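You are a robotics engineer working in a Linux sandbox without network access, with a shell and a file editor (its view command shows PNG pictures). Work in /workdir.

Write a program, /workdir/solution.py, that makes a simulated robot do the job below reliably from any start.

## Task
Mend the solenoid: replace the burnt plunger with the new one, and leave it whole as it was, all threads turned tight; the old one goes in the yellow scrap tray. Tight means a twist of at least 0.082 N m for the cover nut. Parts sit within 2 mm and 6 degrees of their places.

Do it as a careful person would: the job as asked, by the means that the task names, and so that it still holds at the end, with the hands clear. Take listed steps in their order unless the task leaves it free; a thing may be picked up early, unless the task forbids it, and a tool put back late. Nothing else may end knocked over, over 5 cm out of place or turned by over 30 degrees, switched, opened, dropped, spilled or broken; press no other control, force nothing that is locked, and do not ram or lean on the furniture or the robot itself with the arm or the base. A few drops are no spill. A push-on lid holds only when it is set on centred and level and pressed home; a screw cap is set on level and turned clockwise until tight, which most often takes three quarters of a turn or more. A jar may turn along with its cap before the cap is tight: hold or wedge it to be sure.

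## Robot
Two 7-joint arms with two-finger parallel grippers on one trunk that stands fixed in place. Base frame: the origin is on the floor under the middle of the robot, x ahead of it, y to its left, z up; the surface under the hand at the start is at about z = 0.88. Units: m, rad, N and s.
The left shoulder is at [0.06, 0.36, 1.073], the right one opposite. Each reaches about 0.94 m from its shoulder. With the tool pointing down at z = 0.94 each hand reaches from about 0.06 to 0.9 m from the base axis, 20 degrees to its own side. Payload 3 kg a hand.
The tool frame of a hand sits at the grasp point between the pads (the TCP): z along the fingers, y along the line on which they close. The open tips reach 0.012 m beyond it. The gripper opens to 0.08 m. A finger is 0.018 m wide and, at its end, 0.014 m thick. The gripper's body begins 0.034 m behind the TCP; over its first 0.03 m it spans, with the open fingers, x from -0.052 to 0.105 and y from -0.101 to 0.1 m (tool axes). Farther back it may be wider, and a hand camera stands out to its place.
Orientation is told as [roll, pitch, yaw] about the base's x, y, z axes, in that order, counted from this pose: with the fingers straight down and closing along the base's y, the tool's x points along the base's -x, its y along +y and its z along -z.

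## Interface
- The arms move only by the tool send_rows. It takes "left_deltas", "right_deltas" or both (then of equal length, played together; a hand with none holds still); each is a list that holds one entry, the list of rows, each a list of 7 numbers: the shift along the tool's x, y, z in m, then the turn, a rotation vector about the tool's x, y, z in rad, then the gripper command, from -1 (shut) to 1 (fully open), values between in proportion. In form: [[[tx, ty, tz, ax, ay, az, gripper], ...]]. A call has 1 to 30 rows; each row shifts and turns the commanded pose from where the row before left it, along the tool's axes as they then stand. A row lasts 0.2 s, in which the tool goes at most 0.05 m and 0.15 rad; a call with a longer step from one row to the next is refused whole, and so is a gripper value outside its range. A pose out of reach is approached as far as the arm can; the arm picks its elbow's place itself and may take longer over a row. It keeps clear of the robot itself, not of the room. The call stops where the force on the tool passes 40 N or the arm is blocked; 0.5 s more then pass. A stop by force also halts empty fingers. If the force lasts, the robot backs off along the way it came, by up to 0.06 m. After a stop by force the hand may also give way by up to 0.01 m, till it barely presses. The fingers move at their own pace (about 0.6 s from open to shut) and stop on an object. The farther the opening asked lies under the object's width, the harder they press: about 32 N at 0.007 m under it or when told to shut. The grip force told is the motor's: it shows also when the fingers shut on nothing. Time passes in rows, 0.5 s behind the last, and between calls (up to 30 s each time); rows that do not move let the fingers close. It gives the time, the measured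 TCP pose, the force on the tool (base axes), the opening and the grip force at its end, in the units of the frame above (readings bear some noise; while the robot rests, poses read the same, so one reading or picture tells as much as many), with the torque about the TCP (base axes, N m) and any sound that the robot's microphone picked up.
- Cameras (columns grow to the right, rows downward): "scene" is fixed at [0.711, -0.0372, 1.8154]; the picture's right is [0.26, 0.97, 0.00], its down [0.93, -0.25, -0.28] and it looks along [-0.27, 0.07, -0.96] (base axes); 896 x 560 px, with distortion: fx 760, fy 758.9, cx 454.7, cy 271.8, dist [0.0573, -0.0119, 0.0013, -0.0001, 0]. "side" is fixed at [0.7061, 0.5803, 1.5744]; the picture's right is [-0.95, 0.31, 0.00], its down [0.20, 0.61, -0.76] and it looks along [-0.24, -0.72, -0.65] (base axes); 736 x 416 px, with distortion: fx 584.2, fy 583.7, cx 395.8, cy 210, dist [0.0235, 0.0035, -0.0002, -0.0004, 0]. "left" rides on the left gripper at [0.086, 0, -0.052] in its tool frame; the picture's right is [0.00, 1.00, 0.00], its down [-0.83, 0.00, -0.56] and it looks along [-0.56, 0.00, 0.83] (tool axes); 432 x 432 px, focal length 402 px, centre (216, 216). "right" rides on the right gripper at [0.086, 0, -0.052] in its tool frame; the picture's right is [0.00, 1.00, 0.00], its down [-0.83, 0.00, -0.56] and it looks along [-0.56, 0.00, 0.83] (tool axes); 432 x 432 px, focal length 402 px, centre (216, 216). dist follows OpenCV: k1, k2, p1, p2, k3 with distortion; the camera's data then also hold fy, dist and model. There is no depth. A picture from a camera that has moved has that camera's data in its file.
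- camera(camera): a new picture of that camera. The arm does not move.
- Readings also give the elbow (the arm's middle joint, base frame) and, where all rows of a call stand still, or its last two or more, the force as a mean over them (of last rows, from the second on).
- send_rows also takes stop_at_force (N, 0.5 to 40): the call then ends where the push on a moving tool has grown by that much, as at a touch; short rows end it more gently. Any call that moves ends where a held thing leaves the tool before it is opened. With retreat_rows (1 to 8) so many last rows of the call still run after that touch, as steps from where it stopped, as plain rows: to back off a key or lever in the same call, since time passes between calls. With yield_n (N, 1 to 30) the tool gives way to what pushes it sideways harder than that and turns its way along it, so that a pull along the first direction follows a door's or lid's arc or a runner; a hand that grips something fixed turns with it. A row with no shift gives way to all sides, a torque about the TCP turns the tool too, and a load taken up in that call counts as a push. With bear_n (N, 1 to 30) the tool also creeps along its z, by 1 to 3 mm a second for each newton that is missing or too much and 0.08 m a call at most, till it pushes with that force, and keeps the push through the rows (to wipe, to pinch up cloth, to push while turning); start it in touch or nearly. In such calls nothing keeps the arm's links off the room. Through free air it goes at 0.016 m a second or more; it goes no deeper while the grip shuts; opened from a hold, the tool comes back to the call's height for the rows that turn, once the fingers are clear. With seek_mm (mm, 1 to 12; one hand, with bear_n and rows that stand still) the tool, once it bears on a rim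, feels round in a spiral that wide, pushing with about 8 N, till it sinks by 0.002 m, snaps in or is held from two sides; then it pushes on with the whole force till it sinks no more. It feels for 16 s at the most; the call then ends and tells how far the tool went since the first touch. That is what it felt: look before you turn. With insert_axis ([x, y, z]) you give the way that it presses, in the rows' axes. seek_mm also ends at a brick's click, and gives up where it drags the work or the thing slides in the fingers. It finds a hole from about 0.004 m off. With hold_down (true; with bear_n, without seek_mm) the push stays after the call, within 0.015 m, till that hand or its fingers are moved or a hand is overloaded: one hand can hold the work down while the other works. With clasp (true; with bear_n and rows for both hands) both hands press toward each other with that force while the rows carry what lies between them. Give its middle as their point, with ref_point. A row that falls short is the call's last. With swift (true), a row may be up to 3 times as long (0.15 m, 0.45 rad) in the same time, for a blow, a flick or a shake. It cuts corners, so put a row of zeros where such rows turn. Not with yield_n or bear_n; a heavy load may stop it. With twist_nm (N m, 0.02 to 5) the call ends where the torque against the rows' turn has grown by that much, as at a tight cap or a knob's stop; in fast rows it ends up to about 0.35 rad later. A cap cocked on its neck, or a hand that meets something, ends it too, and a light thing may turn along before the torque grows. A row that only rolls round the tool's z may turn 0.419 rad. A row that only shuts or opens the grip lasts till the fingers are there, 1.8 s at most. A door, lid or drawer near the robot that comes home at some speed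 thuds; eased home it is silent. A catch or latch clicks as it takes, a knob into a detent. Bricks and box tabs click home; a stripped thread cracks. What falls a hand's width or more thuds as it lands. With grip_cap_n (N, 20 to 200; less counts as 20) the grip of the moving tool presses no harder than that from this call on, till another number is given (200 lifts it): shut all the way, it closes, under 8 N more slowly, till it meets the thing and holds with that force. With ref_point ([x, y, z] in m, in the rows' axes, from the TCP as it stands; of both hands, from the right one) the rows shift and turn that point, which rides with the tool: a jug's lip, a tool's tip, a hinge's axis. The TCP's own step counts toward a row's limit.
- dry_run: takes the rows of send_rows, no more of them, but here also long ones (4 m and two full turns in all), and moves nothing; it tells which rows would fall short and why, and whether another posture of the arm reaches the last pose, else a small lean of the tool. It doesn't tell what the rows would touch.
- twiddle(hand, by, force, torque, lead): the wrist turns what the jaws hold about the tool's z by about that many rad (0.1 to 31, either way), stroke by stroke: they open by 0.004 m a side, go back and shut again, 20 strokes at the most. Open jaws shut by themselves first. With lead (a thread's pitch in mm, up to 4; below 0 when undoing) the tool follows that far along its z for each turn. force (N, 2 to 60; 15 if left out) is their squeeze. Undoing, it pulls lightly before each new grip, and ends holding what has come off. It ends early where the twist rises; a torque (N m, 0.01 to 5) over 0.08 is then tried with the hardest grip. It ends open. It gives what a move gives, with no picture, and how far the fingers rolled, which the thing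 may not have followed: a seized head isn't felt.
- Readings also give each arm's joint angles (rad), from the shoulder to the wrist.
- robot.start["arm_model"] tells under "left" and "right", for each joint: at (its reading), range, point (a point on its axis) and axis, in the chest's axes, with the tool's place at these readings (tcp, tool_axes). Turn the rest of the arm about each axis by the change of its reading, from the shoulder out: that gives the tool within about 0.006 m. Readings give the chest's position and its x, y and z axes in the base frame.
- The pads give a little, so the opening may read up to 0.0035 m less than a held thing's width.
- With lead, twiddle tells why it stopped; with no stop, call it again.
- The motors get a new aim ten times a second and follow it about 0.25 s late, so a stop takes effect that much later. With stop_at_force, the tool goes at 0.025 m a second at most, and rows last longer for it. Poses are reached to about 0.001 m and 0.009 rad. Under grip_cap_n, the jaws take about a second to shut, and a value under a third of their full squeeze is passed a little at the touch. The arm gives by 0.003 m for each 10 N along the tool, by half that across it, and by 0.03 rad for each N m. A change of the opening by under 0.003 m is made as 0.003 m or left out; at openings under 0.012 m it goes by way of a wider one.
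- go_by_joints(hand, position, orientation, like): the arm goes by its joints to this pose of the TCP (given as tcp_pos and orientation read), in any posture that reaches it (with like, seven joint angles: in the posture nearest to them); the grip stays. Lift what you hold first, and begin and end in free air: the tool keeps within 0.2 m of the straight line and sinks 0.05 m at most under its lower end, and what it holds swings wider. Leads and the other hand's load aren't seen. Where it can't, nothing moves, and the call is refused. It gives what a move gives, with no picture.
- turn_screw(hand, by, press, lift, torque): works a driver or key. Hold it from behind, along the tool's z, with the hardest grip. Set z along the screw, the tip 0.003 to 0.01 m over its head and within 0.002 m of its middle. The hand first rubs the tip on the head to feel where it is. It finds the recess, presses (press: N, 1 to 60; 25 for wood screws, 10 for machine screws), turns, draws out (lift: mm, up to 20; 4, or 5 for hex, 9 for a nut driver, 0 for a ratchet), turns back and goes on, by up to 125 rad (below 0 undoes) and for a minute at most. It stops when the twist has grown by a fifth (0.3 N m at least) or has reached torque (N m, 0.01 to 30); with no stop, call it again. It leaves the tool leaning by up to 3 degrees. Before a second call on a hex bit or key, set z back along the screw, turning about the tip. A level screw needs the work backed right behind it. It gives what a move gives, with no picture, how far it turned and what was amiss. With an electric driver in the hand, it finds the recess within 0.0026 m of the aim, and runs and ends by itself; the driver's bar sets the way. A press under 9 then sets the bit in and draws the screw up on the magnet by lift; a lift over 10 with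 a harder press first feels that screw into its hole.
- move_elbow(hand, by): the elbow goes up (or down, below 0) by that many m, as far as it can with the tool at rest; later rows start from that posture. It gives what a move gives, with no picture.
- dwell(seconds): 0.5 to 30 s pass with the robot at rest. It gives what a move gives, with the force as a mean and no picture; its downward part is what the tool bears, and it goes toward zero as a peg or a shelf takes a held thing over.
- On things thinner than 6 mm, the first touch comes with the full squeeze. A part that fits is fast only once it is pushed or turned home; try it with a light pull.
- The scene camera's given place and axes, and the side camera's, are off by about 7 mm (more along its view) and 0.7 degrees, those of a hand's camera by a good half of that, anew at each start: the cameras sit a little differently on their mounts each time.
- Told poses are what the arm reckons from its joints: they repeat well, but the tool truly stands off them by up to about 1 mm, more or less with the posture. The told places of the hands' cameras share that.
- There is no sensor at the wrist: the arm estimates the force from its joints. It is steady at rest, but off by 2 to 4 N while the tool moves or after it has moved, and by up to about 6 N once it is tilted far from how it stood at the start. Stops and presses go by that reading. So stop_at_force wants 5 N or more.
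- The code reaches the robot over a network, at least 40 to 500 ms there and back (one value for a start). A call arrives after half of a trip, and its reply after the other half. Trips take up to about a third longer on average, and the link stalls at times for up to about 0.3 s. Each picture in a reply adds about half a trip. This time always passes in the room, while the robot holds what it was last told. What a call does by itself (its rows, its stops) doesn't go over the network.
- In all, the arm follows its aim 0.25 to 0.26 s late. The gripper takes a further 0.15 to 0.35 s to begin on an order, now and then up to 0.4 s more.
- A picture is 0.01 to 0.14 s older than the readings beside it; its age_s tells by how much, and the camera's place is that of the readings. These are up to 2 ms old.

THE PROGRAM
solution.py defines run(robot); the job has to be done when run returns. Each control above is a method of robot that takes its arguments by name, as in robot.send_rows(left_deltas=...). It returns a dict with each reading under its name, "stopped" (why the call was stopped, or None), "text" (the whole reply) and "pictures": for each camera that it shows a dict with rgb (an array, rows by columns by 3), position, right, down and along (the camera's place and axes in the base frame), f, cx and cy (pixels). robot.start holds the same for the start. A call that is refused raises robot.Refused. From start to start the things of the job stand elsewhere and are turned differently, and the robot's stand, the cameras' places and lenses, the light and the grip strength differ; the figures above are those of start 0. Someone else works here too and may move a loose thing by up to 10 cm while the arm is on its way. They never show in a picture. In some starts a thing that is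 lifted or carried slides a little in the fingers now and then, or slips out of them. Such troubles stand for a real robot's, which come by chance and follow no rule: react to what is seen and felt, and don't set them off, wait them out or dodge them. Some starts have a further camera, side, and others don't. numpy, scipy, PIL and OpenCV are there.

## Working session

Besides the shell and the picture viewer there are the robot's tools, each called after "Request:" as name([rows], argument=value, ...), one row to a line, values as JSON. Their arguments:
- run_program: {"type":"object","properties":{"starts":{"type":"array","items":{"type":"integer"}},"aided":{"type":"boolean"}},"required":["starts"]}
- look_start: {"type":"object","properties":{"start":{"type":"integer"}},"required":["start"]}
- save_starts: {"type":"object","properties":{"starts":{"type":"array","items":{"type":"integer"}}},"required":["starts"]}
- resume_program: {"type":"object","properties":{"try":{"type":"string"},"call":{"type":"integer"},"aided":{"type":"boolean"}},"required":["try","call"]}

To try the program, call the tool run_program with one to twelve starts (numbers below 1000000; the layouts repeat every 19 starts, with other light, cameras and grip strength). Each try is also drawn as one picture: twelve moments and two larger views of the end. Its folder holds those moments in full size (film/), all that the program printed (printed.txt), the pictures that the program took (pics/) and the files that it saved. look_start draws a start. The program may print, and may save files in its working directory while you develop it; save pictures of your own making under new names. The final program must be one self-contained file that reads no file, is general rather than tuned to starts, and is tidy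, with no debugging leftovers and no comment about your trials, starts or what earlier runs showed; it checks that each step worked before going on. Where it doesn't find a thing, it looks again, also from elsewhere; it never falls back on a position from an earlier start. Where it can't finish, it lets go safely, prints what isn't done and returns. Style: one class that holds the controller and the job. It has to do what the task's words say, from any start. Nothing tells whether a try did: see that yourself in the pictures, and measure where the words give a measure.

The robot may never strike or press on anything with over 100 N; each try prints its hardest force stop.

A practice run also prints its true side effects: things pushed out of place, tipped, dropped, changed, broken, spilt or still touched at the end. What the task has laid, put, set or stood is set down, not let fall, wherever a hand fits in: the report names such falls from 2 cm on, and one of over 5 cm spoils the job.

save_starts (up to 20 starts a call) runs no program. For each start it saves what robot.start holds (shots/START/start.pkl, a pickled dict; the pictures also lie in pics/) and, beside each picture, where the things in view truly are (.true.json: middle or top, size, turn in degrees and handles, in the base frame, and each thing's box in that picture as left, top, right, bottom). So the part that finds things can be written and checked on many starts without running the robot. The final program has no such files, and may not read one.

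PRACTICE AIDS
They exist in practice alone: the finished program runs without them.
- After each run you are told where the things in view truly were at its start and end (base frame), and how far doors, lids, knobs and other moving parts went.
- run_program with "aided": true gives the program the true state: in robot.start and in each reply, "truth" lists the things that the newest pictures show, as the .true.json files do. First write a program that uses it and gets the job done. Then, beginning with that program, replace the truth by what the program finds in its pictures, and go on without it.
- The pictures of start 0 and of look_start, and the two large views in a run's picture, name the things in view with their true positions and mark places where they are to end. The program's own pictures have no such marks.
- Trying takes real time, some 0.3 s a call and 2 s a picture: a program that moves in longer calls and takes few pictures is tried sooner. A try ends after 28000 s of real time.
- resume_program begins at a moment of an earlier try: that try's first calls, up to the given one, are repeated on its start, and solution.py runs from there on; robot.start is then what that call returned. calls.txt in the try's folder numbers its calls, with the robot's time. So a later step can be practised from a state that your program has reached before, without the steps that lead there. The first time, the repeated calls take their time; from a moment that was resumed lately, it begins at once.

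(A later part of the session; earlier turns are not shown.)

```bash
cd /workdir; cat > summ.py <<'E'
import json,glob,pickle,sys
import numpy as np
for s in sorted(int(x.split('/')[-1]) for x in glob.glob('shots/*')):
    d=pickle.load(open(f'shots/{s}/start.pkl','rb'))
    th={}
    for f in glob.glob(f'shots/{s}/pics/*.true.json'):
        for t in json.load(open(f))['things']:
            if 'centre' in t: th[(t['name'],tuple(t['centre']))]=t
    print('==',s,list(d['pictures']),d['left_tcp_pos'],d['right_tcp_pos'],d['chest position'])
    for (n,c),t in sorted(th.items()):
        print('   ',n,c,t.get('size'),t.get('yaw'),t.get('foot_top_z'))
E
python3 summ.py
```

```text
== 0 ['scene', 'right', 'left', 'side'] [0.5119, 0.317, 1.2452] [0.5036, -0.1705, 1.229] [0.0, 0.0, 1.073]
    cover nut (0.644, 0.073, 0.965) [0.012, 0.014, 0.011] -123.0 [0.96, 0.971]
    cover nut (0.68, 0.129, 0.965) [0.012, 0.014, 0.011] -123.0 [0.96, 0.971]
    cover nut (0.711, 0.07, 0.965) [0.012, 0.014, 0.011] -123.0 [0.96, 0.971]
    cover seal (0.684, 0.087, 0.954) [0.083, 0.08, 0.005] -123.0 [0.952, 0.957]
    new plunger (0.587, 0.001, 0.911) [0.038, 0.038, 0.062] 172.0 [0.88, 0.942]
    rusty rotor (0.766, -0.101, 0.929) [0.098, 0.098, 0.15] -135.0 [0.875, 0.982]
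    solenoid body (0.683, 0.088, 0.927) [0.104, 0.082, 0.094] -123.0 [0.88, 0.974]
    solenoid cover (0.685, 0.087, 0.966) [0.082, 0.078, 0.018] -123.0 [0.957, 0.975]
    vice handle (0.527, -0.407, 0.942) None None None
    vice jaw (0.588, -0.345, 0.958) None None None
    wooden plunger block (0.542, 0.071, 0.891) [0.059, 0.059, 0.022] -137.0 [0.88, 0.902]
    yellow scrap tray (0.529, -0.106, 0.894) [0.115, 0.09, 0.028] -147.0 [0.88, 0.908]
== 1 ['scene', 'right', 'left', 'side'] [0.5209, 0.2284, 1.2299] [0.598, -0.1734, 1.1403] [-0.0001, -0.0, 1.073]
    cover nut (0.548, 0.045, 0.965) [0.012, 0.014, 0.011] -116.0 [0.96, 0.971]
    cover nut (0.577, 0.105, 0.965) [0.012, 0.014, 0.011] -116.0 [0.96, 0.971]
    cover nut (0.615, 0.05, 0.965) [0.012, 0.014, 0.011] -116.0 [0.96, 0.971]
    cover seal (0.586, 0.064, 0.954) [0.083, 0.08, 0.005] -116.0 [0.952, 0.957]
    new plunger (0.696, 0.054, 0.911) [0.038, 0.038, 0.062] 170.0 [0.88, 0.942]
    pulley-up alternator (0.865, 0.28, 0.956) [0.2, 0.135, 0.152] -70.0 [0.88, 1.032]
    ribbed pulley (0.865, 0.28, 1.017) [0.06, 0.06, 0.024] -70.0 [1.005, 1.029]
    rusty rotor (0.863, 0.02, 0.929) [0.098, 0.098, 0.15] -90.0 [0.875, 0.982]
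    shaft nut (0.865, 0.28, 1.026) [0.017, 0.017, 0.009] -70.0 [1.021, 1.03]
    solenoid body (0.585, 0.065, 0.927) [0.104, 0.082, 0.094] -116.0 [0.88, 0.974]
    solenoid cover (0.587, 0.064, 0.966) [0.082, 0.078, 0.018] -116.0 [0.957, 0.975]
    vice handle (0.91, -0.366, 0.942) None None None
    vice jaw (0.91, -0.278, 0.958) None None None
    wooden plunger block (0.637, -0.059, 0.891) [0.059, 0.059, 0.022] -107.0 [0.88, 0.902]
    yellow scrap tray (0.655, -0.192, 0.894) [0.115, 0.09, 0.028] -117.0 [0.88, 0.908]
== 2 ['scene', 'right', 'left', 'side'] [0.4834, 0.2894, 1.1954] [0.6278, -0.1994, 1.1372] [-0.0001, -0.0, 1.0729]
    cover nut (0.587, 0.11, 0.965) [0.012, 0.014, 0.011] -123.0 [0.96, 0.971]
    cover nut (0.623, 0.167, 0.965) [0.012, 0.014, 0.011] -123.0 [0.96, 0.971]
    cover nut (0.653, 0.107, 0.965) [0.012, 0.014, 0.011] -123.0 [0.96, 0.971]
    cover seal (0.626, 0.125, 0.954) [0.083, 0.08, 0.005] -123.0 [0.952, 0.957]
    new plunger (0.619, -0.03, 0.911) [0.038, 0.038, 0.062] 176.0 [0.88, 0.942]
    pulley-up alternator (0.815, 0.33, 0.956) [0.2, 0.135, 0.152] -70.0 [0.88, 1.032]
    ribbed pulley (0.815, 0.33, 1.017) [0.06, 0.06, 0.024] -70.0 [1.005, 1.029]
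    rusty rotor (0.813, 0.07, 0.929) [0.098, 0.098, 0.15] -90.0 [0.875, 0.982]
    shaft nut (0.815, 0.33, 1.026) [0.017, 0.017, 0.009] -70.0 [1.021, 1.03]
    solenoid body (0.625, 0.125, 0.927) [0.104, 0.082, 0.094] -123.0 [0.88, 0.974]
    solenoid cover (0.627, 0.124, 0.966) [0.082, 0.078, 0.018] -123.0 [0.957, 0.975]
    vice handle (0.86, -0.315, 0.942) None None None
    vice jaw (0.86, -0.228, 0.958) None None None
    wooden plunger block (0.513, 0.004, 0.891) [0.059, 0.059, 0.022] -104.0 [0.88, 0.902]
    yellow scrap tray (0.552, -0.156, 0.894) [0.115, 0.09, 0.028] -80.0 [0.88, 0.908]
== 3 ['scene', 'right', 'left', 'side'] [0.4945, 0.3978, 1.1726] [0.53, -0.112, 1.2434] [-0.0, -0.0001, 1.073]
    clean alternator (0.67, 0.5, 0.956) [0.204, 0.136, 0.152] -90.0 [0.88, 1.032]
    cover nut (0.395, 0.1, 0.965) [0.012, 0.014, 0.011] -122.0 [0.96, 0.971]
    cover nut (0.431, 0.157, 0.965) [0.012, 0.014, 0.011] -122.0 [0.96, 0.971]
    cover nut (0.462, 0.098, 0.965) [0.012, 0.014, 0.011] -122.0 [0.96, 0.971]
    cover seal (0.435, 0.115, 0.954) [0.083, 0.08, 0.005] -122.0 [0.952, 0.957]
    fitted regulator (0.641, 0.5, 1.022) [0.061, 0.087, 0.028] -90.0 [1.008, 1.036]
    new plunger (0.513, -0.017, 0.911) [0.038, 0.038, 0.062] 115.0 [0.88, 0.942]
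    pulley-up alternator (0.665, 0.28, 0.956) [0.2, 0.135, 0.152] -70.0 [0.88, 1.032]
    regulator screw (0.651, 0.476, 1.009) [0.01, 0.01, 0.012] -90.0 [1.003, 1.015]
    regulator screw (0.651, 0.523, 1.009) [0.01, 0.01, 0.012] -90.0 [1.003, 1.015]
    ribbed pulley (0.665, 0.28, 1.017) [0.06, 0.06, 0.024] -70.0 [1.005, 1.029]
    shaft nut (0.665, 0.28, 1.026) [0.017, 0.017, 0.009] -70.0 [1.021, 1.03]
    solenoid body (0.434, 0.116, 0.927) [0.104, 0.082, 0.094] -122.0 [0.88, 0.974]
    solenoid cover (0.436, 0.114, 0.966) [0.082, 0.078, 0.018] -122.0 [0.957, 0.975]
    yellow scrap tray (0.485, -0.184, 0.894) [0.115, 0.09, 0.028] -100.0 [0.88, 0.908]
== 4 ['scene', 'right', 'left', 'side'] [0.5163, 0.383, 1.2011] [0.4764, -0.0915, 1.2061] [-0.0001, -0.0001, 1.0731]
    cover nut (0.639, 0.117, 0.965) [0.012, 0.014, 0.011] -118.0 [0.96, 0.971]
    cover nut (0.67, 0.176, 0.965) [0.012, 0.014, 0.011] -118.0 [0.96, 0.971]
    cover nut (0.706, 0.12, 0.965) [0.012, 0.014, 0.011] -118.0 [0.96, 0.971]
    cover seal (0.677, 0.135, 0.954) [0.083, 0.08, 0.005] -118.0 [0.952, 0.957]
    new plunger (0.618, -0.032, 0.911) [0.038, 0.038, 0.062] -64.0 [0.88, 0.942]
    rusty rotor (0.766, -0.101, 0.929) [0.098, 0.098, 0.15] -135.0 [0.875, 0.982]
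    solenoid body (0.676, 0.135, 0.927) [0.104, 0.082, 0.094] -118.0 [0.88, 0.974]
    solenoid cover (0.678, 0.134, 0.966) [0.082, 0.078, 0.018] -118.0 [0.957, 0.975]
    vice handle (0.527, -0.407, 0.942) None None None
    vice jaw (0.588, -0.345, 0.958) None None None
    wooden plunger block (0.481, 0.02, 0.891) [0.059, 0.059, 0.022] -168.0 [0.88, 0.902]
    yellow scrap tray (0.507, -0.13, 0.894) [0.115, 0.09, 0.028] -145.0 [0.88, 0.908]
== 5 ['scene', 'right', 'left', 'side'] [0.4726, 0.34, 1.1715] [0.6507, -0.1844, 1.2269] [0.0001, -0.0001, 1.073]
    cover nut (0.618, 0.147, 0.965) [0.012, 0.014, 0.011] -63.0 [0.96, 0.971]
    cover nut (0.648, 0.087, 0.965) [0.012, 0.014, 0.011] -63.0 [0.96, 0.971]
    cover nut (0.685, 0.143, 0.965) [0.012, 0.014, 0.011] -63.0 [0.96, 0.971]
    cover seal (0.656, 0.129, 0.954) [0.083, 0.08, 0.005] -63.0 [0.952, 0.957]
    fitted regulator (0.791, 0.55, 1.022) [0.061, 0.087, 0.028] -90.0 [1.008, 1.036]
    new plunger (0.524, 0.142, 0.911) [0.038, 0.038, 0.062] 175.0 [0.88, 0.942]
    pulley-up alternator (0.815, 0.33, 0.956) [0.2, 0.135, 0.152] -70.0 [0.88, 1.032]
    regulator screw (0.801, 0.526, 1.009) [0.01, 0.01, 0.012] -90.0 [1.003, 1.015]
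    ribbed pulley (0.815, 0.33, 1.017) [0.06, 0.06, 0.024] -70.0 [1.005, 1.029]
    shaft nut (0.815, 0.33, 1.026) [0.017, 0.017, 0.009] -70.0 [1.021, 1.03]
    solenoid body (0.655, 0.128, 0.927) [0.104, 0.082, 0.094] -63.0 [0.88, 0.974]
    solenoid cover (0.657, 0.129, 0.966) [0.082, 0.078, 0.018] -63.0 [0.957, 0.975]
    vice handle (0.86, -0.316, 0.942) None None None
    vice jaw (0.86, -0.228, 0.958) None None None
    yellow scrap tray (0.603, -0.13, 0.894) [0.115, 0.09, 0.028] -83.0 [0.88, 0.908]
== 6 ['scene', 'right', 'left', 'side'] [0.4604, 0.3454, 1.2411] [0.6128, -0.0884, 1.2455] [0.0001, -0.0001, 1.073]
    cover nut (0.648, 0.204, 0.965) [0.012, 0.014, 0.011] -128.0 [0.96, 0.971]
    cover nut (0.688, 0.257, 0.965) [0.012, 0.014, 0.011] -128.0 [0.96, 0.971]
    cover nut (0.714, 0.195, 0.965) [0.012, 0.014, 0.011] -128.0 [0.96, 0.971]
    cover seal (0.688, 0.215, 0.954) [0.083, 0.08, 0.005] -128.0 [0.952, 0.957]
    new plunger (0.637, 0.365, 0.911) [0.038, 0.038, 0.062] -163.0 [0.88, 0.942]
    solenoid body (0.687, 0.216, 0.927) [0.104, 0.082, 0.094] -128.0 [0.88, 0.974]
    solenoid cover (0.689, 0.214, 0.966) [0.082, 0.078, 0.018] -128.0 [0.957, 0.975]
    wooden plunger block (0.626, 0.039, 0.891) [0.059, 0.059, 0.022] -77.0 [0.88, 0.902]
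    yellow scrap tray (0.732, 0.066, 0.894) [0.115, 0.09, 0.028] -97.0 [0.88, 0.908]
== 7 ['scene', 'right', 'left', 'side'] [0.5195, 0.2833, 1.1547] [0.5876, -0.1785, 1.225] [0.0, 0.0001, 1.073]
    bright rotor (0.863, 0.19, 0.929) [0.098, 0.098, 0.15] -90.0 [0.875, 0.982]
    cover nut (0.697, 0.1, 0.965) [0.012, 0.014, 0.011] -88.0 [0.96, 0.971]
    cover nut (0.7, 0.033, 0.965) [0.012, 0.014, 0.011] -88.0 [0.96, 0.971]
    cover nut (0.756, 0.069, 0.965) [0.012, 0.014, 0.011] -88.0 [0.96, 0.971]
    cover seal (0.724, 0.068, 0.954) [0.083, 0.08, 0.005] -88.0 [0.952, 0.957]
    fitted regulator (0.841, 0.55, 1.022) [0.061, 0.087, 0.028] -90.0 [1.008, 1.036]
    new plunger (0.555, 0.191, 0.911) [0.038, 0.038, 0.062] -42.0 [0.88, 0.942]
    pulley-up alternator (0.865, 0.33, 0.956) [0.2, 0.135, 0.152] -70.0 [0.88, 1.032]
    ribbed pulley (0.865, 0.33, 1.017) [0.06, 0.06, 0.024] -70.0 [1.005, 1.029]
    shaft nut (0.865, 0.33, 1.026) [0.017, 0.017, 0.009] -70.0 [1.021, 1.03]
    solenoid body (0.723, 0.068, 0.927) [0.104, 0.082, 0.094] -88.0 [0.88, 0.974]
    solenoid cover (0.725, 0.068, 0.966) [0.082, 0.078, 0.018] -88.0 [0.957, 0.975]
    vice jaw (0.91, -0.228, 0.958) None None None
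    wooden plunger block (0.619, 0.0, 0.891) [0.059, 0.059, 0.022] -80.0 [0.88, 0.902]
    yellow scrap tray (0.684, -0.125, 0.894) [0.115, 0.09, 0.028] -123.0 [0.88, 0.908]
== 8 ['scene', 'right', 'left', 'side'] [0.5504, 0.3858, 1.1417] [0.6111, -0.242, 1.2042] [-0.0002, 0.0002, 1.073]
    clean alternator (0.87, 0.5, 0.956) [0.204, 0.136, 0.152] -90.0 [0.88, 1.032]
    cover nut (0.631, 0.119, 0.965) [0.012, 0.014, 0.011] -27.0 [0.96, 0.971]
    cover nut (0.688, 0.155, 0.965) [0.012, 0.014, 0.011] -27.0 [0.96, 0.971]
    cover nut (0.691, 0.089, 0.965) [0.012, 0.014, 0.011] -27.0 [0.96, 0.971]
    cover seal (0.673, 0.127, 0.954) [0.083, 0.08, 0.005] -27.0 [0.952, 0.957]
    fitted regulator (0.841, 0.5, 1.022) [0.061, 0.087, 0.028] -90.0 [1.008, 1.036]
    new plunger (0.685, 0.016, 0.911) [0.038, 0.038, 0.062] 17.0 [0.88, 0.942]
    pulley-up alternator (0.865, 0.28, 0.956) [0.2, 0.135, 0.152] -70.0 [0.88, 1.032]
    solenoid body (0.672, 0.126, 0.927) [0.104, 0.082, 0.094] -27.0 [0.88, 0.974]
    solenoid cover (0.673, 0.128, 0.966) [0.082, 0.078, 0.018] -27.0 [0.957, 0.975]
    vice handle (0.91, -0.366, 0.942) None None None
    vice jaw (0.91, -0.278, 0.958) None None None
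    wooden plunger block (0.599, -0.029, 0.891) [0.059, 0.059, 0.022] -66.0 [0.88, 0.902]
    yellow scrap tray (0.583, -0.178, 0.894) [0.115, 0.09, 0.028] -65.0 [0.88, 0.908]
== 9 ['scene', 'right', 'left', 'side'] [0.5239, 0.3378, 1.2068] [0.5973, -0.1098, 1.1766] [-0.0001, -0.0001, 1.0729]
    cover nut (0.548, 0.177, 0.965) [0.012, 0.014, 0.011] -56.0 [0.96, 0.971]
    cover nut (0.585, 0.122, 0.965) [0.012, 0.014, 0.011] -56.0 [0.96, 0.971]
    cover nut (0.614, 0.182, 0.965) [0.012, 0.014, 0.011] -56.0 [0.96, 0.971]
    cover seal (0.588, 0.164, 0.954) [0.083, 0.08, 0.005] -56.0 [0.952, 0.957]
    fitted regulator (0.791, 0.55, 1.022) [0.061, 0.087, 0.028] -90.0 [1.008, 1.036]
    new plunger (0.641, -0.017, 0.911) [0.038, 0.038, 0.062] -56.0 [0.88, 0.942]
    pulley-up alternator (0.815, 0.33, 0.956) [0.2, 0.135, 0.152] -70.0 [0.88, 1.032]
    ribbed pulley (0.815, 0.33, 1.017) [0.06, 0.06, 0.024] -70.0 [1.005, 1.029]
    rusty rotor (0.813, 0.07, 0.929) [0.098, 0.098, 0.15] -90.0 [0.875, 0.982]
    shaft nut (0.815, 0.33, 1.026) [0.017, 0.017, 0.009] -70.0 [1.021, 1.03]
    solenoid body (0.587, 0.163, 0.927) [0.104, 0.082, 0.094] -56.0 [0.88, 0.974]
    solenoid cover (0.588, 0.165, 0.966) [0.082, 0.078, 0.018] -56.0 [0.957, 0.975]
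    vice jaw (0.86, -0.228, 0.958) None None None
    wooden plunger block (0.54, -0.004, 0.891) [0.059, 0.059, 0.022] -71.0 [0.88, 0.902]
    yellow scrap tray (0.561, -0.143, 0.894) [0.115, 0.09, 0.028] -92.0 [0.88, 0.908]
== 10 ['scene', 'right', 'left', 'side'] [0.5892, 0.3312, 1.2363] [0.4683, -0.1271, 1.2343] [-0.0001, -0.0001, 1.0731]
    cover nut (0.687, 0.134, 0.965) [0.012, 0.014, 0.011] -121.0 [0.96, 0.971]
    cover nut (0.721, 0.192, 0.965) [0.012, 0.014, 0.011] -121.0 [0.96, 0.971]
    cover nut (0.753, 0.134, 0.965) [0.012, 0.014, 0.011] -121.0 [0.96, 0.971]
    cover seal (0.726, 0.15, 0.954) [0.083, 0.08, 0.005] -121.0 [0.952, 0.957]
    fitted regulator (0.891, 0.55, 1.022) [0.061, 0.087, 0.028] -90.0 [1.008, 1.036]
    new plunger (0.598, 0.119, 0.911) [0.038, 0.038, 0.062] 129.0 [0.88, 0.942]
    pulley-up alternator (0.915, 0.33, 0.956) [0.2, 0.135, 0.152] -70.0 [0.88, 1.032]
    regulator screw (0.901, 0.526, 1.009) [0.01, 0.01, 0.012] -90.0 [1.003, 1.015]
    ribbed pulley (0.915, 0.33, 1.017) [0.06, 0.06, 0.024] -70.0 [1.005, 1.029]
    shaft nut (0.915, 0.33, 1.026) [0.017, 0.017, 0.009] -70.0 [1.021, 1.03]
    solenoid body (0.725, 0.151, 0.927) [0.104, 0.082, 0.094] -121.0 [0.88, 0.974]
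    solenoid cover (0.727, 0.149, 0.966) [0.082, 0.078, 0.018] -121.0 [0.957, 0.975]
    wooden plunger block (0.61, 0.015, 0.891) [0.059, 0.059, 0.022] -77.0 [0.88, 0.902]
    yellow scrap tray (0.699, -0.152, 0.894) [0.115, 0.09, 0.028] -102.0 [0.88, 0.908]
== 11 ['scene', 'right', 'left', 'side'] [0.456, 0.271, 1.172] [0.6148, -0.198, 1.14] [0.0, 0.0002, 1.073]
    bright rotor (0.763, 0.14, 0.929) [0.098, 0.098, 0.15] -90.0 [0.875, 0.982]
    cover nut (0.465, 0.099, 0.965) [0.012, 0.014, 0.011] -115.0 [0.96, 0.971]
    cover nut (0.493, 0.159, 0.965) [0.012, 0.014, 0.011] -115.0 [0.96, 0.971]
    cover nut (0.531, 0.104, 0.965) [0.012, 0.014, 0.011] -115.0 [0.96, 0.971]
    cover seal (0.502, 0.118, 0.954) [0.083, 0.08, 0.005] -115.0 [0.952, 0.957]
    new plunger (0.622, 0.08, 0.911) [0.038, 0.038, 0.062] -175.0 [0.88, 0.942]
    pulley-up alternator (0.765, 0.28, 0.956) [0.2, 0.135, 0.152] -70.0 [0.88, 1.032]
    ribbed pulley (0.765, 0.28, 1.017) [0.06, 0.06, 0.024] -70.0 [1.005, 1.029]
    rusty rotor (0.763, 0.02, 0.929) [0.098, 0.098, 0.15] -90.0 [0.875, 0.982]
    solenoid body (0.501, 0.118, 0.927) [0.104, 0.082, 0.094] -115.0 [0.88, 0.974]
    solenoid cover (0.503, 0.117, 0.966) [0.082, 0.078, 0.018] -115.0 [0.957, 0.975]
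    vice handle (0.81, -0.366, 0.942) None None None
    vice jaw (0.81, -0.278, 0.958) None None None
    wooden plunger block (0.511, -0.005, 0.891) [0.059, 0.059, 0.022] -86.0 [0.88, 0.902]
    yellow scrap tray (0.548, -0.202, 0.894) [0.115, 0.09, 0.028] -80.0 [0.88, 0.908]
== 12 ['scene', 'right', 'left', 'side'] [0.353, 0.3951, 1.1879] [0.5889, 0.0379, 1.141] [0.0001, -0.0, 1.073]
    bright rotor (0.863, 0.29, 0.929) [0.098, 0.098, 0.15] -90.0 [0.875, 0.982]
    cover nut (0.568, 0.298, 0.965) [0.012, 0.014, 0.011] -73.0 [0.96, 0.971]
    cover nut (0.587, 0.234, 0.965) [0.012, 0.014, 0.011] -73.0 [0.96, 0.971]
    cover nut (0.633, 0.282, 0.965) [0.012, 0.014, 0.011] -73.0 [0.96, 0.971]
    cover seal (0.602, 0.273, 0.954) [0.083, 0.08, 0.005] -73.0 [0.952, 0.957]
    new plunger (0.557, 0.166, 0.911) [0.038, 0.038, 0.062] 163.0 [0.88, 0.942]
    rusty rotor (0.863, 0.17, 0.929) [0.098, 0.098, 0.15] -90.0 [0.875, 0.982]
    solenoid body (0.601, 0.273, 0.927) [0.104, 0.082, 0.094] -73.0 [0.88, 0.974]
    solenoid cover (0.603, 0.273, 0.966) [0.082, 0.078, 0.018] -73.0 [0.957, 0.975]
    upper right drawer (0.641, 0.202, 0.736) None None None
    vice jaw (0.91, -0.128, 0.958) None None None
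    wooden plunger block (0.638, 0.135, 0.891) [0.059, 0.059, 0.022] -55.0 [0.88, 0.902]
    yellow scrap tray (0.592, -0.069, 0.894) [0.115, 0.09, 0.028] -103.0 [0.88, 0.908]
== 13 ['scene', 'right', 'left', 'side'] [0.5366, 0.318, 1.2245] [0.6301, -0.1019, 1.1852] [0.0, 0.0001, 1.0729]
    cover nut (0.651, 0.169, 0.965) [0.012, 0.014, 0.011] -81.0 [0.96, 0.971]
    cover nut (0.662, 0.103, 0.965) [0.012, 0.014, 0.011] -81.0 [0.96, 0.971]
    cover nut (0.713, 0.146, 0.965) [0.012, 0.014, 0.011] -81.0 [0.96, 0.971]
    cover seal (0.682, 0.14, 0.954) [0.083, 0.08, 0.005] -81.0 [0.952, 0.957]
    fitted regulator (0.841, 0.5, 1.022) [0.061, 0.087, 0.028] -90.0 [1.008, 1.036]
    new plunger (0.765, -0.107, 0.911) [0.038, 0.038, 0.062] -162.0 [0.88, 0.942]
    regulator screw (0.851, 0.476, 1.009) [0.01, 0.01, 0.012] -90.0 [1.003, 1.015]
    ribbed pulley (0.865, 0.28, 1.017) [0.06, 0.06, 0.024] -70.0 [1.005, 1.029]
    rusty rotor (0.863, 0.02, 0.929) [0.098, 0.098, 0.15] -90.0 [0.875, 0.982]
    shaft nut (0.865, 0.28, 1.026) [0.017, 0.017, 0.009] -70.0 [1.021, 1.03]
    solenoid body (0.68, 0.14, 0.927) [0.104, 0.082, 0.094] -81.0 [0.88, 0.974]
    solenoid cover (0.683, 0.141, 0.966) [0.082, 0.078, 0.018] -81.0 [0.957, 0.975]
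    vice jaw (0.91, -0.278, 0.958) None None None
    wooden plunger block (0.574, -0.066, 0.891) [0.059, 0.059, 0.022] -59.0 [0.88, 0.902]
    yellow scrap tray (0.643, -0.204, 0.894) [0.115, 0.09, 0.028] -76.0 [0.88, 0.908]
== 14 ['scene', 'right', 'left', 'side'] [0.4738, 0.4549, 1.1628] [0.4842, 0.0282, 1.1559] [-0.0, -0.0002, 1.0729]
    clean alternator (0.82, 0.6, 0.956) [0.204, 0.136, 0.152] -90.0 [0.88, 1.032]
    cover nut (0.532, 0.312, 0.965) [0.012, 0.014, 0.011] -79.0 [0.96, 0.971]
    cover nut (0.545, 0.246, 0.965) [0.012, 0.014, 0.011] -79.0 [0.96, 0.971]
    cover nut (0.595, 0.29, 0.965) [0.012, 0.014, 0.011] -79.0 [0.96, 0.971]
    cover seal (0.564, 0.284, 0.954) [0.083, 0.08, 0.005] -79.0 [0.952, 0.957]
    fitted regulator (0.791, 0.6, 1.022) [0.061, 0.087, 0.028] -90.0 [1.008, 1.036]
    new plunger (0.619, 0.17, 0.911) [0.038, 0.038, 0.062] -152.0 [0.88, 0.942]
    pulley-up alternator (0.815, 0.38, 0.956) [0.2, 0.135, 0.152] -70.0 [0.88, 1.032]
    ribbed pulley (0.815, 0.38, 1.017) [0.06, 0.06, 0.024] -70.0 [1.005, 1.029]
    rusty rotor (0.813, 0.12, 0.929) [0.098, 0.098, 0.15] -90.0 [0.875, 0.982]
    shaft nut (0.815, 0.38, 1.026) [0.017, 0.017, 0.009] -70.0 [1.021, 1.03]
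    solenoid body (0.563, 0.284, 0.927) [0.104, 0.082, 0.094] -79.0 [0.88, 0.974]
    solenoid cover (0.565, 0.284, 0.966) [0.082, 0.078, 0.018] -79.0 [0.957, 0.975]
    wooden plunger block (0.632, 0.082, 0.891) [0.059, 0.059, 0.022] -125.0 [0.88, 0.902]
    yellow scrap tray (0.595, -0.108, 0.894) [0.115, 0.09, 0.028] -111.0 [0.88, 0.908]
== 15 ['scene', 'right', 'left', 'side'] [0.6014, 0.3023, 1.145] [0.6406, -0.2689, 1.1683] [0.0001, 0.0, 1.0729]
    clean alternator (0.82, 0.45, 0.956) [0.204, 0.136, 0.152] -90.0 [0.88, 1.032]
    cover nut (0.518, 0.045, 0.965) [0.012, 0.014, 0.011] -85.0 [0.96, 0.971]
    cover nut (0.524, -0.021, 0.965) [0.012, 0.014, 0.011] -85.0 [0.96, 0.971]
    cover nut (0.579, 0.017, 0.965) [0.012, 0.014, 0.011] -85.0 [0.96, 0.971]
    cover seal (0.547, 0.014, 0.954) [0.083, 0.08, 0.005] -85.0 [0.952, 0.957]
    fitted regulator (0.791, 0.45, 1.022) [0.061, 0.087, 0.028] -90.0 [1.008, 1.036]
    new plunger (0.554, 0.144, 0.911) [0.038, 0.038, 0.062] 51.0 [0.88, 0.942]
    pulley-up alternator (0.815, 0.23, 0.956) [0.2, 0.135, 0.152] -70.0 [0.88, 1.032]
    regulator screw (0.801, 0.426, 1.009) [0.01, 0.01, 0.012] -90.0 [1.003, 1.015]
    ribbed pulley (0.815, 0.23, 1.017) [0.06, 0.06, 0.024] -70.0 [1.005, 1.029]
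    shaft nut (0.815, 0.23, 1.026) [0.017, 0.017, 0.009] -70.0 [1.021, 1.03]
    solenoid body (0.546, 0.014, 0.927) [0.104, 0.082, 0.094] -85.0 [0.88, 0.974]
    solenoid cover (0.548, 0.014, 0.966) [0.082, 0.078, 0.018] -85.0 [0.957, 0.975]
    vice jaw (0.86, -0.328, 0.958) None None None
    yellow scrap tray (0.544, -0.21, 0.894) [0.115, 0.09, 0.028] -93.0 [0.88, 0.908]
== 16 ['scene', 'right', 'left', 'side'] [0.4374, 0.2896, 1.1437] [0.6104, -0.165, 1.1995] [0.0, 0.0001, 1.0729]
    bright rotor (0.78, -0.087, 0.929) [0.098, 0.098, 0.15] -135.0 [0.875, 0.982]
    cover nut (0.619, 0.162, 0.965) [0.012, 0.014, 0.011] -165.0 [0.96, 0.971]
    cover nut (0.666, 0.115, 0.965) [0.012, 0.014, 0.011] -165.0 [0.96, 0.971]
    cover nut (0.683, 0.179, 0.965) [0.012, 0.014, 0.011] -165.0 [0.96, 0.971]
    cover seal (0.658, 0.146, 0.954) [0.083, 0.08, 0.005] -165.0 [0.952, 0.957]
    new plunger (0.538, -0.064, 0.911) [0.038, 0.038, 0.062] -114.0 [0.88, 0.942]
    pulley-up alternator (0.88, 0.011, 0.956) [0.2, 0.135, 0.152] -115.0 [0.88, 1.032]
    ribbed pulley (0.88, 0.011, 1.017) [0.06, 0.06, 0.024] -115.0 [1.005, 1.029]
    rusty rotor (0.695, -0.172, 0.929) [0.098, 0.098, 0.15] -135.0 [0.875, 0.982]
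    shaft nut (0.88, 0.011, 1.026) [0.017, 0.017, 0.009] -115.0 [1.021, 1.03]
    solenoid body (0.658, 0.147, 0.927) [0.104, 0.082, 0.094] -165.0 [0.88, 0.974]
    solenoid cover (0.658, 0.145, 0.966) [0.082, 0.078, 0.018] -165.0 [0.957, 0.975]
    vice jaw (0.518, -0.416, 0.958) None None None
    wooden plunger block (0.472, 0.012, 0.891) [0.059, 0.059, 0.022] -123.0 [0.88, 0.902]
    yellow scrap tray (0.379, -0.189, 0.894) [0.115, 0.09, 0.028] -152.0 [0.88, 0.908]
== 17 ['scene', 'right', 'left', 'side'] [0.4865, 0.1746, 1.2312] [0.553, -0.2834, 1.1927] [-0.0, -0.0002, 1.0729]
    cover nut (0.583, -0.004, 0.965) [0.012, 0.014, 0.011] -132.0 [0.96, 0.971]
    cover nut (0.628, 0.045, 0.965) [0.012, 0.014, 0.011] -132.0 [0.96, 0.971]
    cover nut (0.648, -0.018, 0.965) [0.012, 0.014, 0.011] -132.0 [0.96, 0.971]
    cover seal (0.625, 0.003, 0.954) [0.083, 0.08, 0.005] -132.0 [0.952, 0.957]
    new plunger (0.627, 0.161, 0.911) [0.038, 0.038, 0.062] 119.0 [0.88, 0.942]
    rusty rotor (0.766, -0.101, 0.929) [0.098, 0.098, 0.15] -135.0 [0.875, 0.982]
    solenoid body (0.624, 0.004, 0.927) [0.104, 0.082, 0.094] -132.0 [0.88, 0.974]
    solenoid cover (0.625, 0.003, 0.966) [0.082, 0.078, 0.018] -132.0 [0.957, 0.975]
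    vice handle (0.527, -0.407, 0.942) None None None
    vice jaw (0.588, -0.345, 0.958) None None None
    wooden plunger block (0.481, 0.05, 0.891) [0.059, 0.059, 0.022] -152.0 [0.88, 0.902]
    yellow scrap tray (0.408, -0.054, 0.894) [0.115, 0.09, 0.028] -148.0 [0.88, 0.908]
== 18 ['scene', 'right', 'left', 'side'] [0.4794, 0.3302, 1.2449] [0.546, -0.0949, 1.1627] [-0.0, 0.0, 1.0729]
    cover nut (0.7, 0.226, 0.965) [0.012, 0.014, 0.011] -100.0 [0.96, 0.971]
    cover nut (0.711, 0.292, 0.965) [0.012, 0.014, 0.011] -100.0 [0.96, 0.971]
    cover nut (0.762, 0.249, 0.965) [0.012, 0.014, 0.011] -100.0 [0.96, 0.971]
    cover seal (0.731, 0.254, 0.954) [0.083, 0.08, 0.005] -100.0 [0.952, 0.957]
    new plunger (0.627, 0.253, 0.911) [0.038, 0.038, 0.062] -144.0 [0.88, 0.942]
    solenoid body (0.73, 0.254, 0.927) [0.104, 0.082, 0.094] -100.0 [0.88, 0.974]
    solenoid cover (0.732, 0.254, 0.966) [0.082, 0.078, 0.018] -100.0 [0.957, 0.975]
    wooden plunger block (0.627, 0.097, 0.891) [0.059, 0.059, 0.022] -116.0 [0.88, 0.902]
    yellow scrap tray (0.767, -0.001, 0.894) [0.115, 0.09, 0.028] -92.0 [0.88, 0.908]
```

```bash
cd /workdir; mkdir -p my; python3 -c "
from PIL import Image
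for k in range(0,19,6):
    W=Image.new('RGB',(896*2,560*3))
    for i in range(6):
        s=k+i
        if s>18: break
        W.paste(Image.open(f'shots/{s}/pics/000_scene.png'),((i%2)*896,(i//2)*560))
    W.save(f'my/scenes{k}.png')
"
```

```text
(no output)
```

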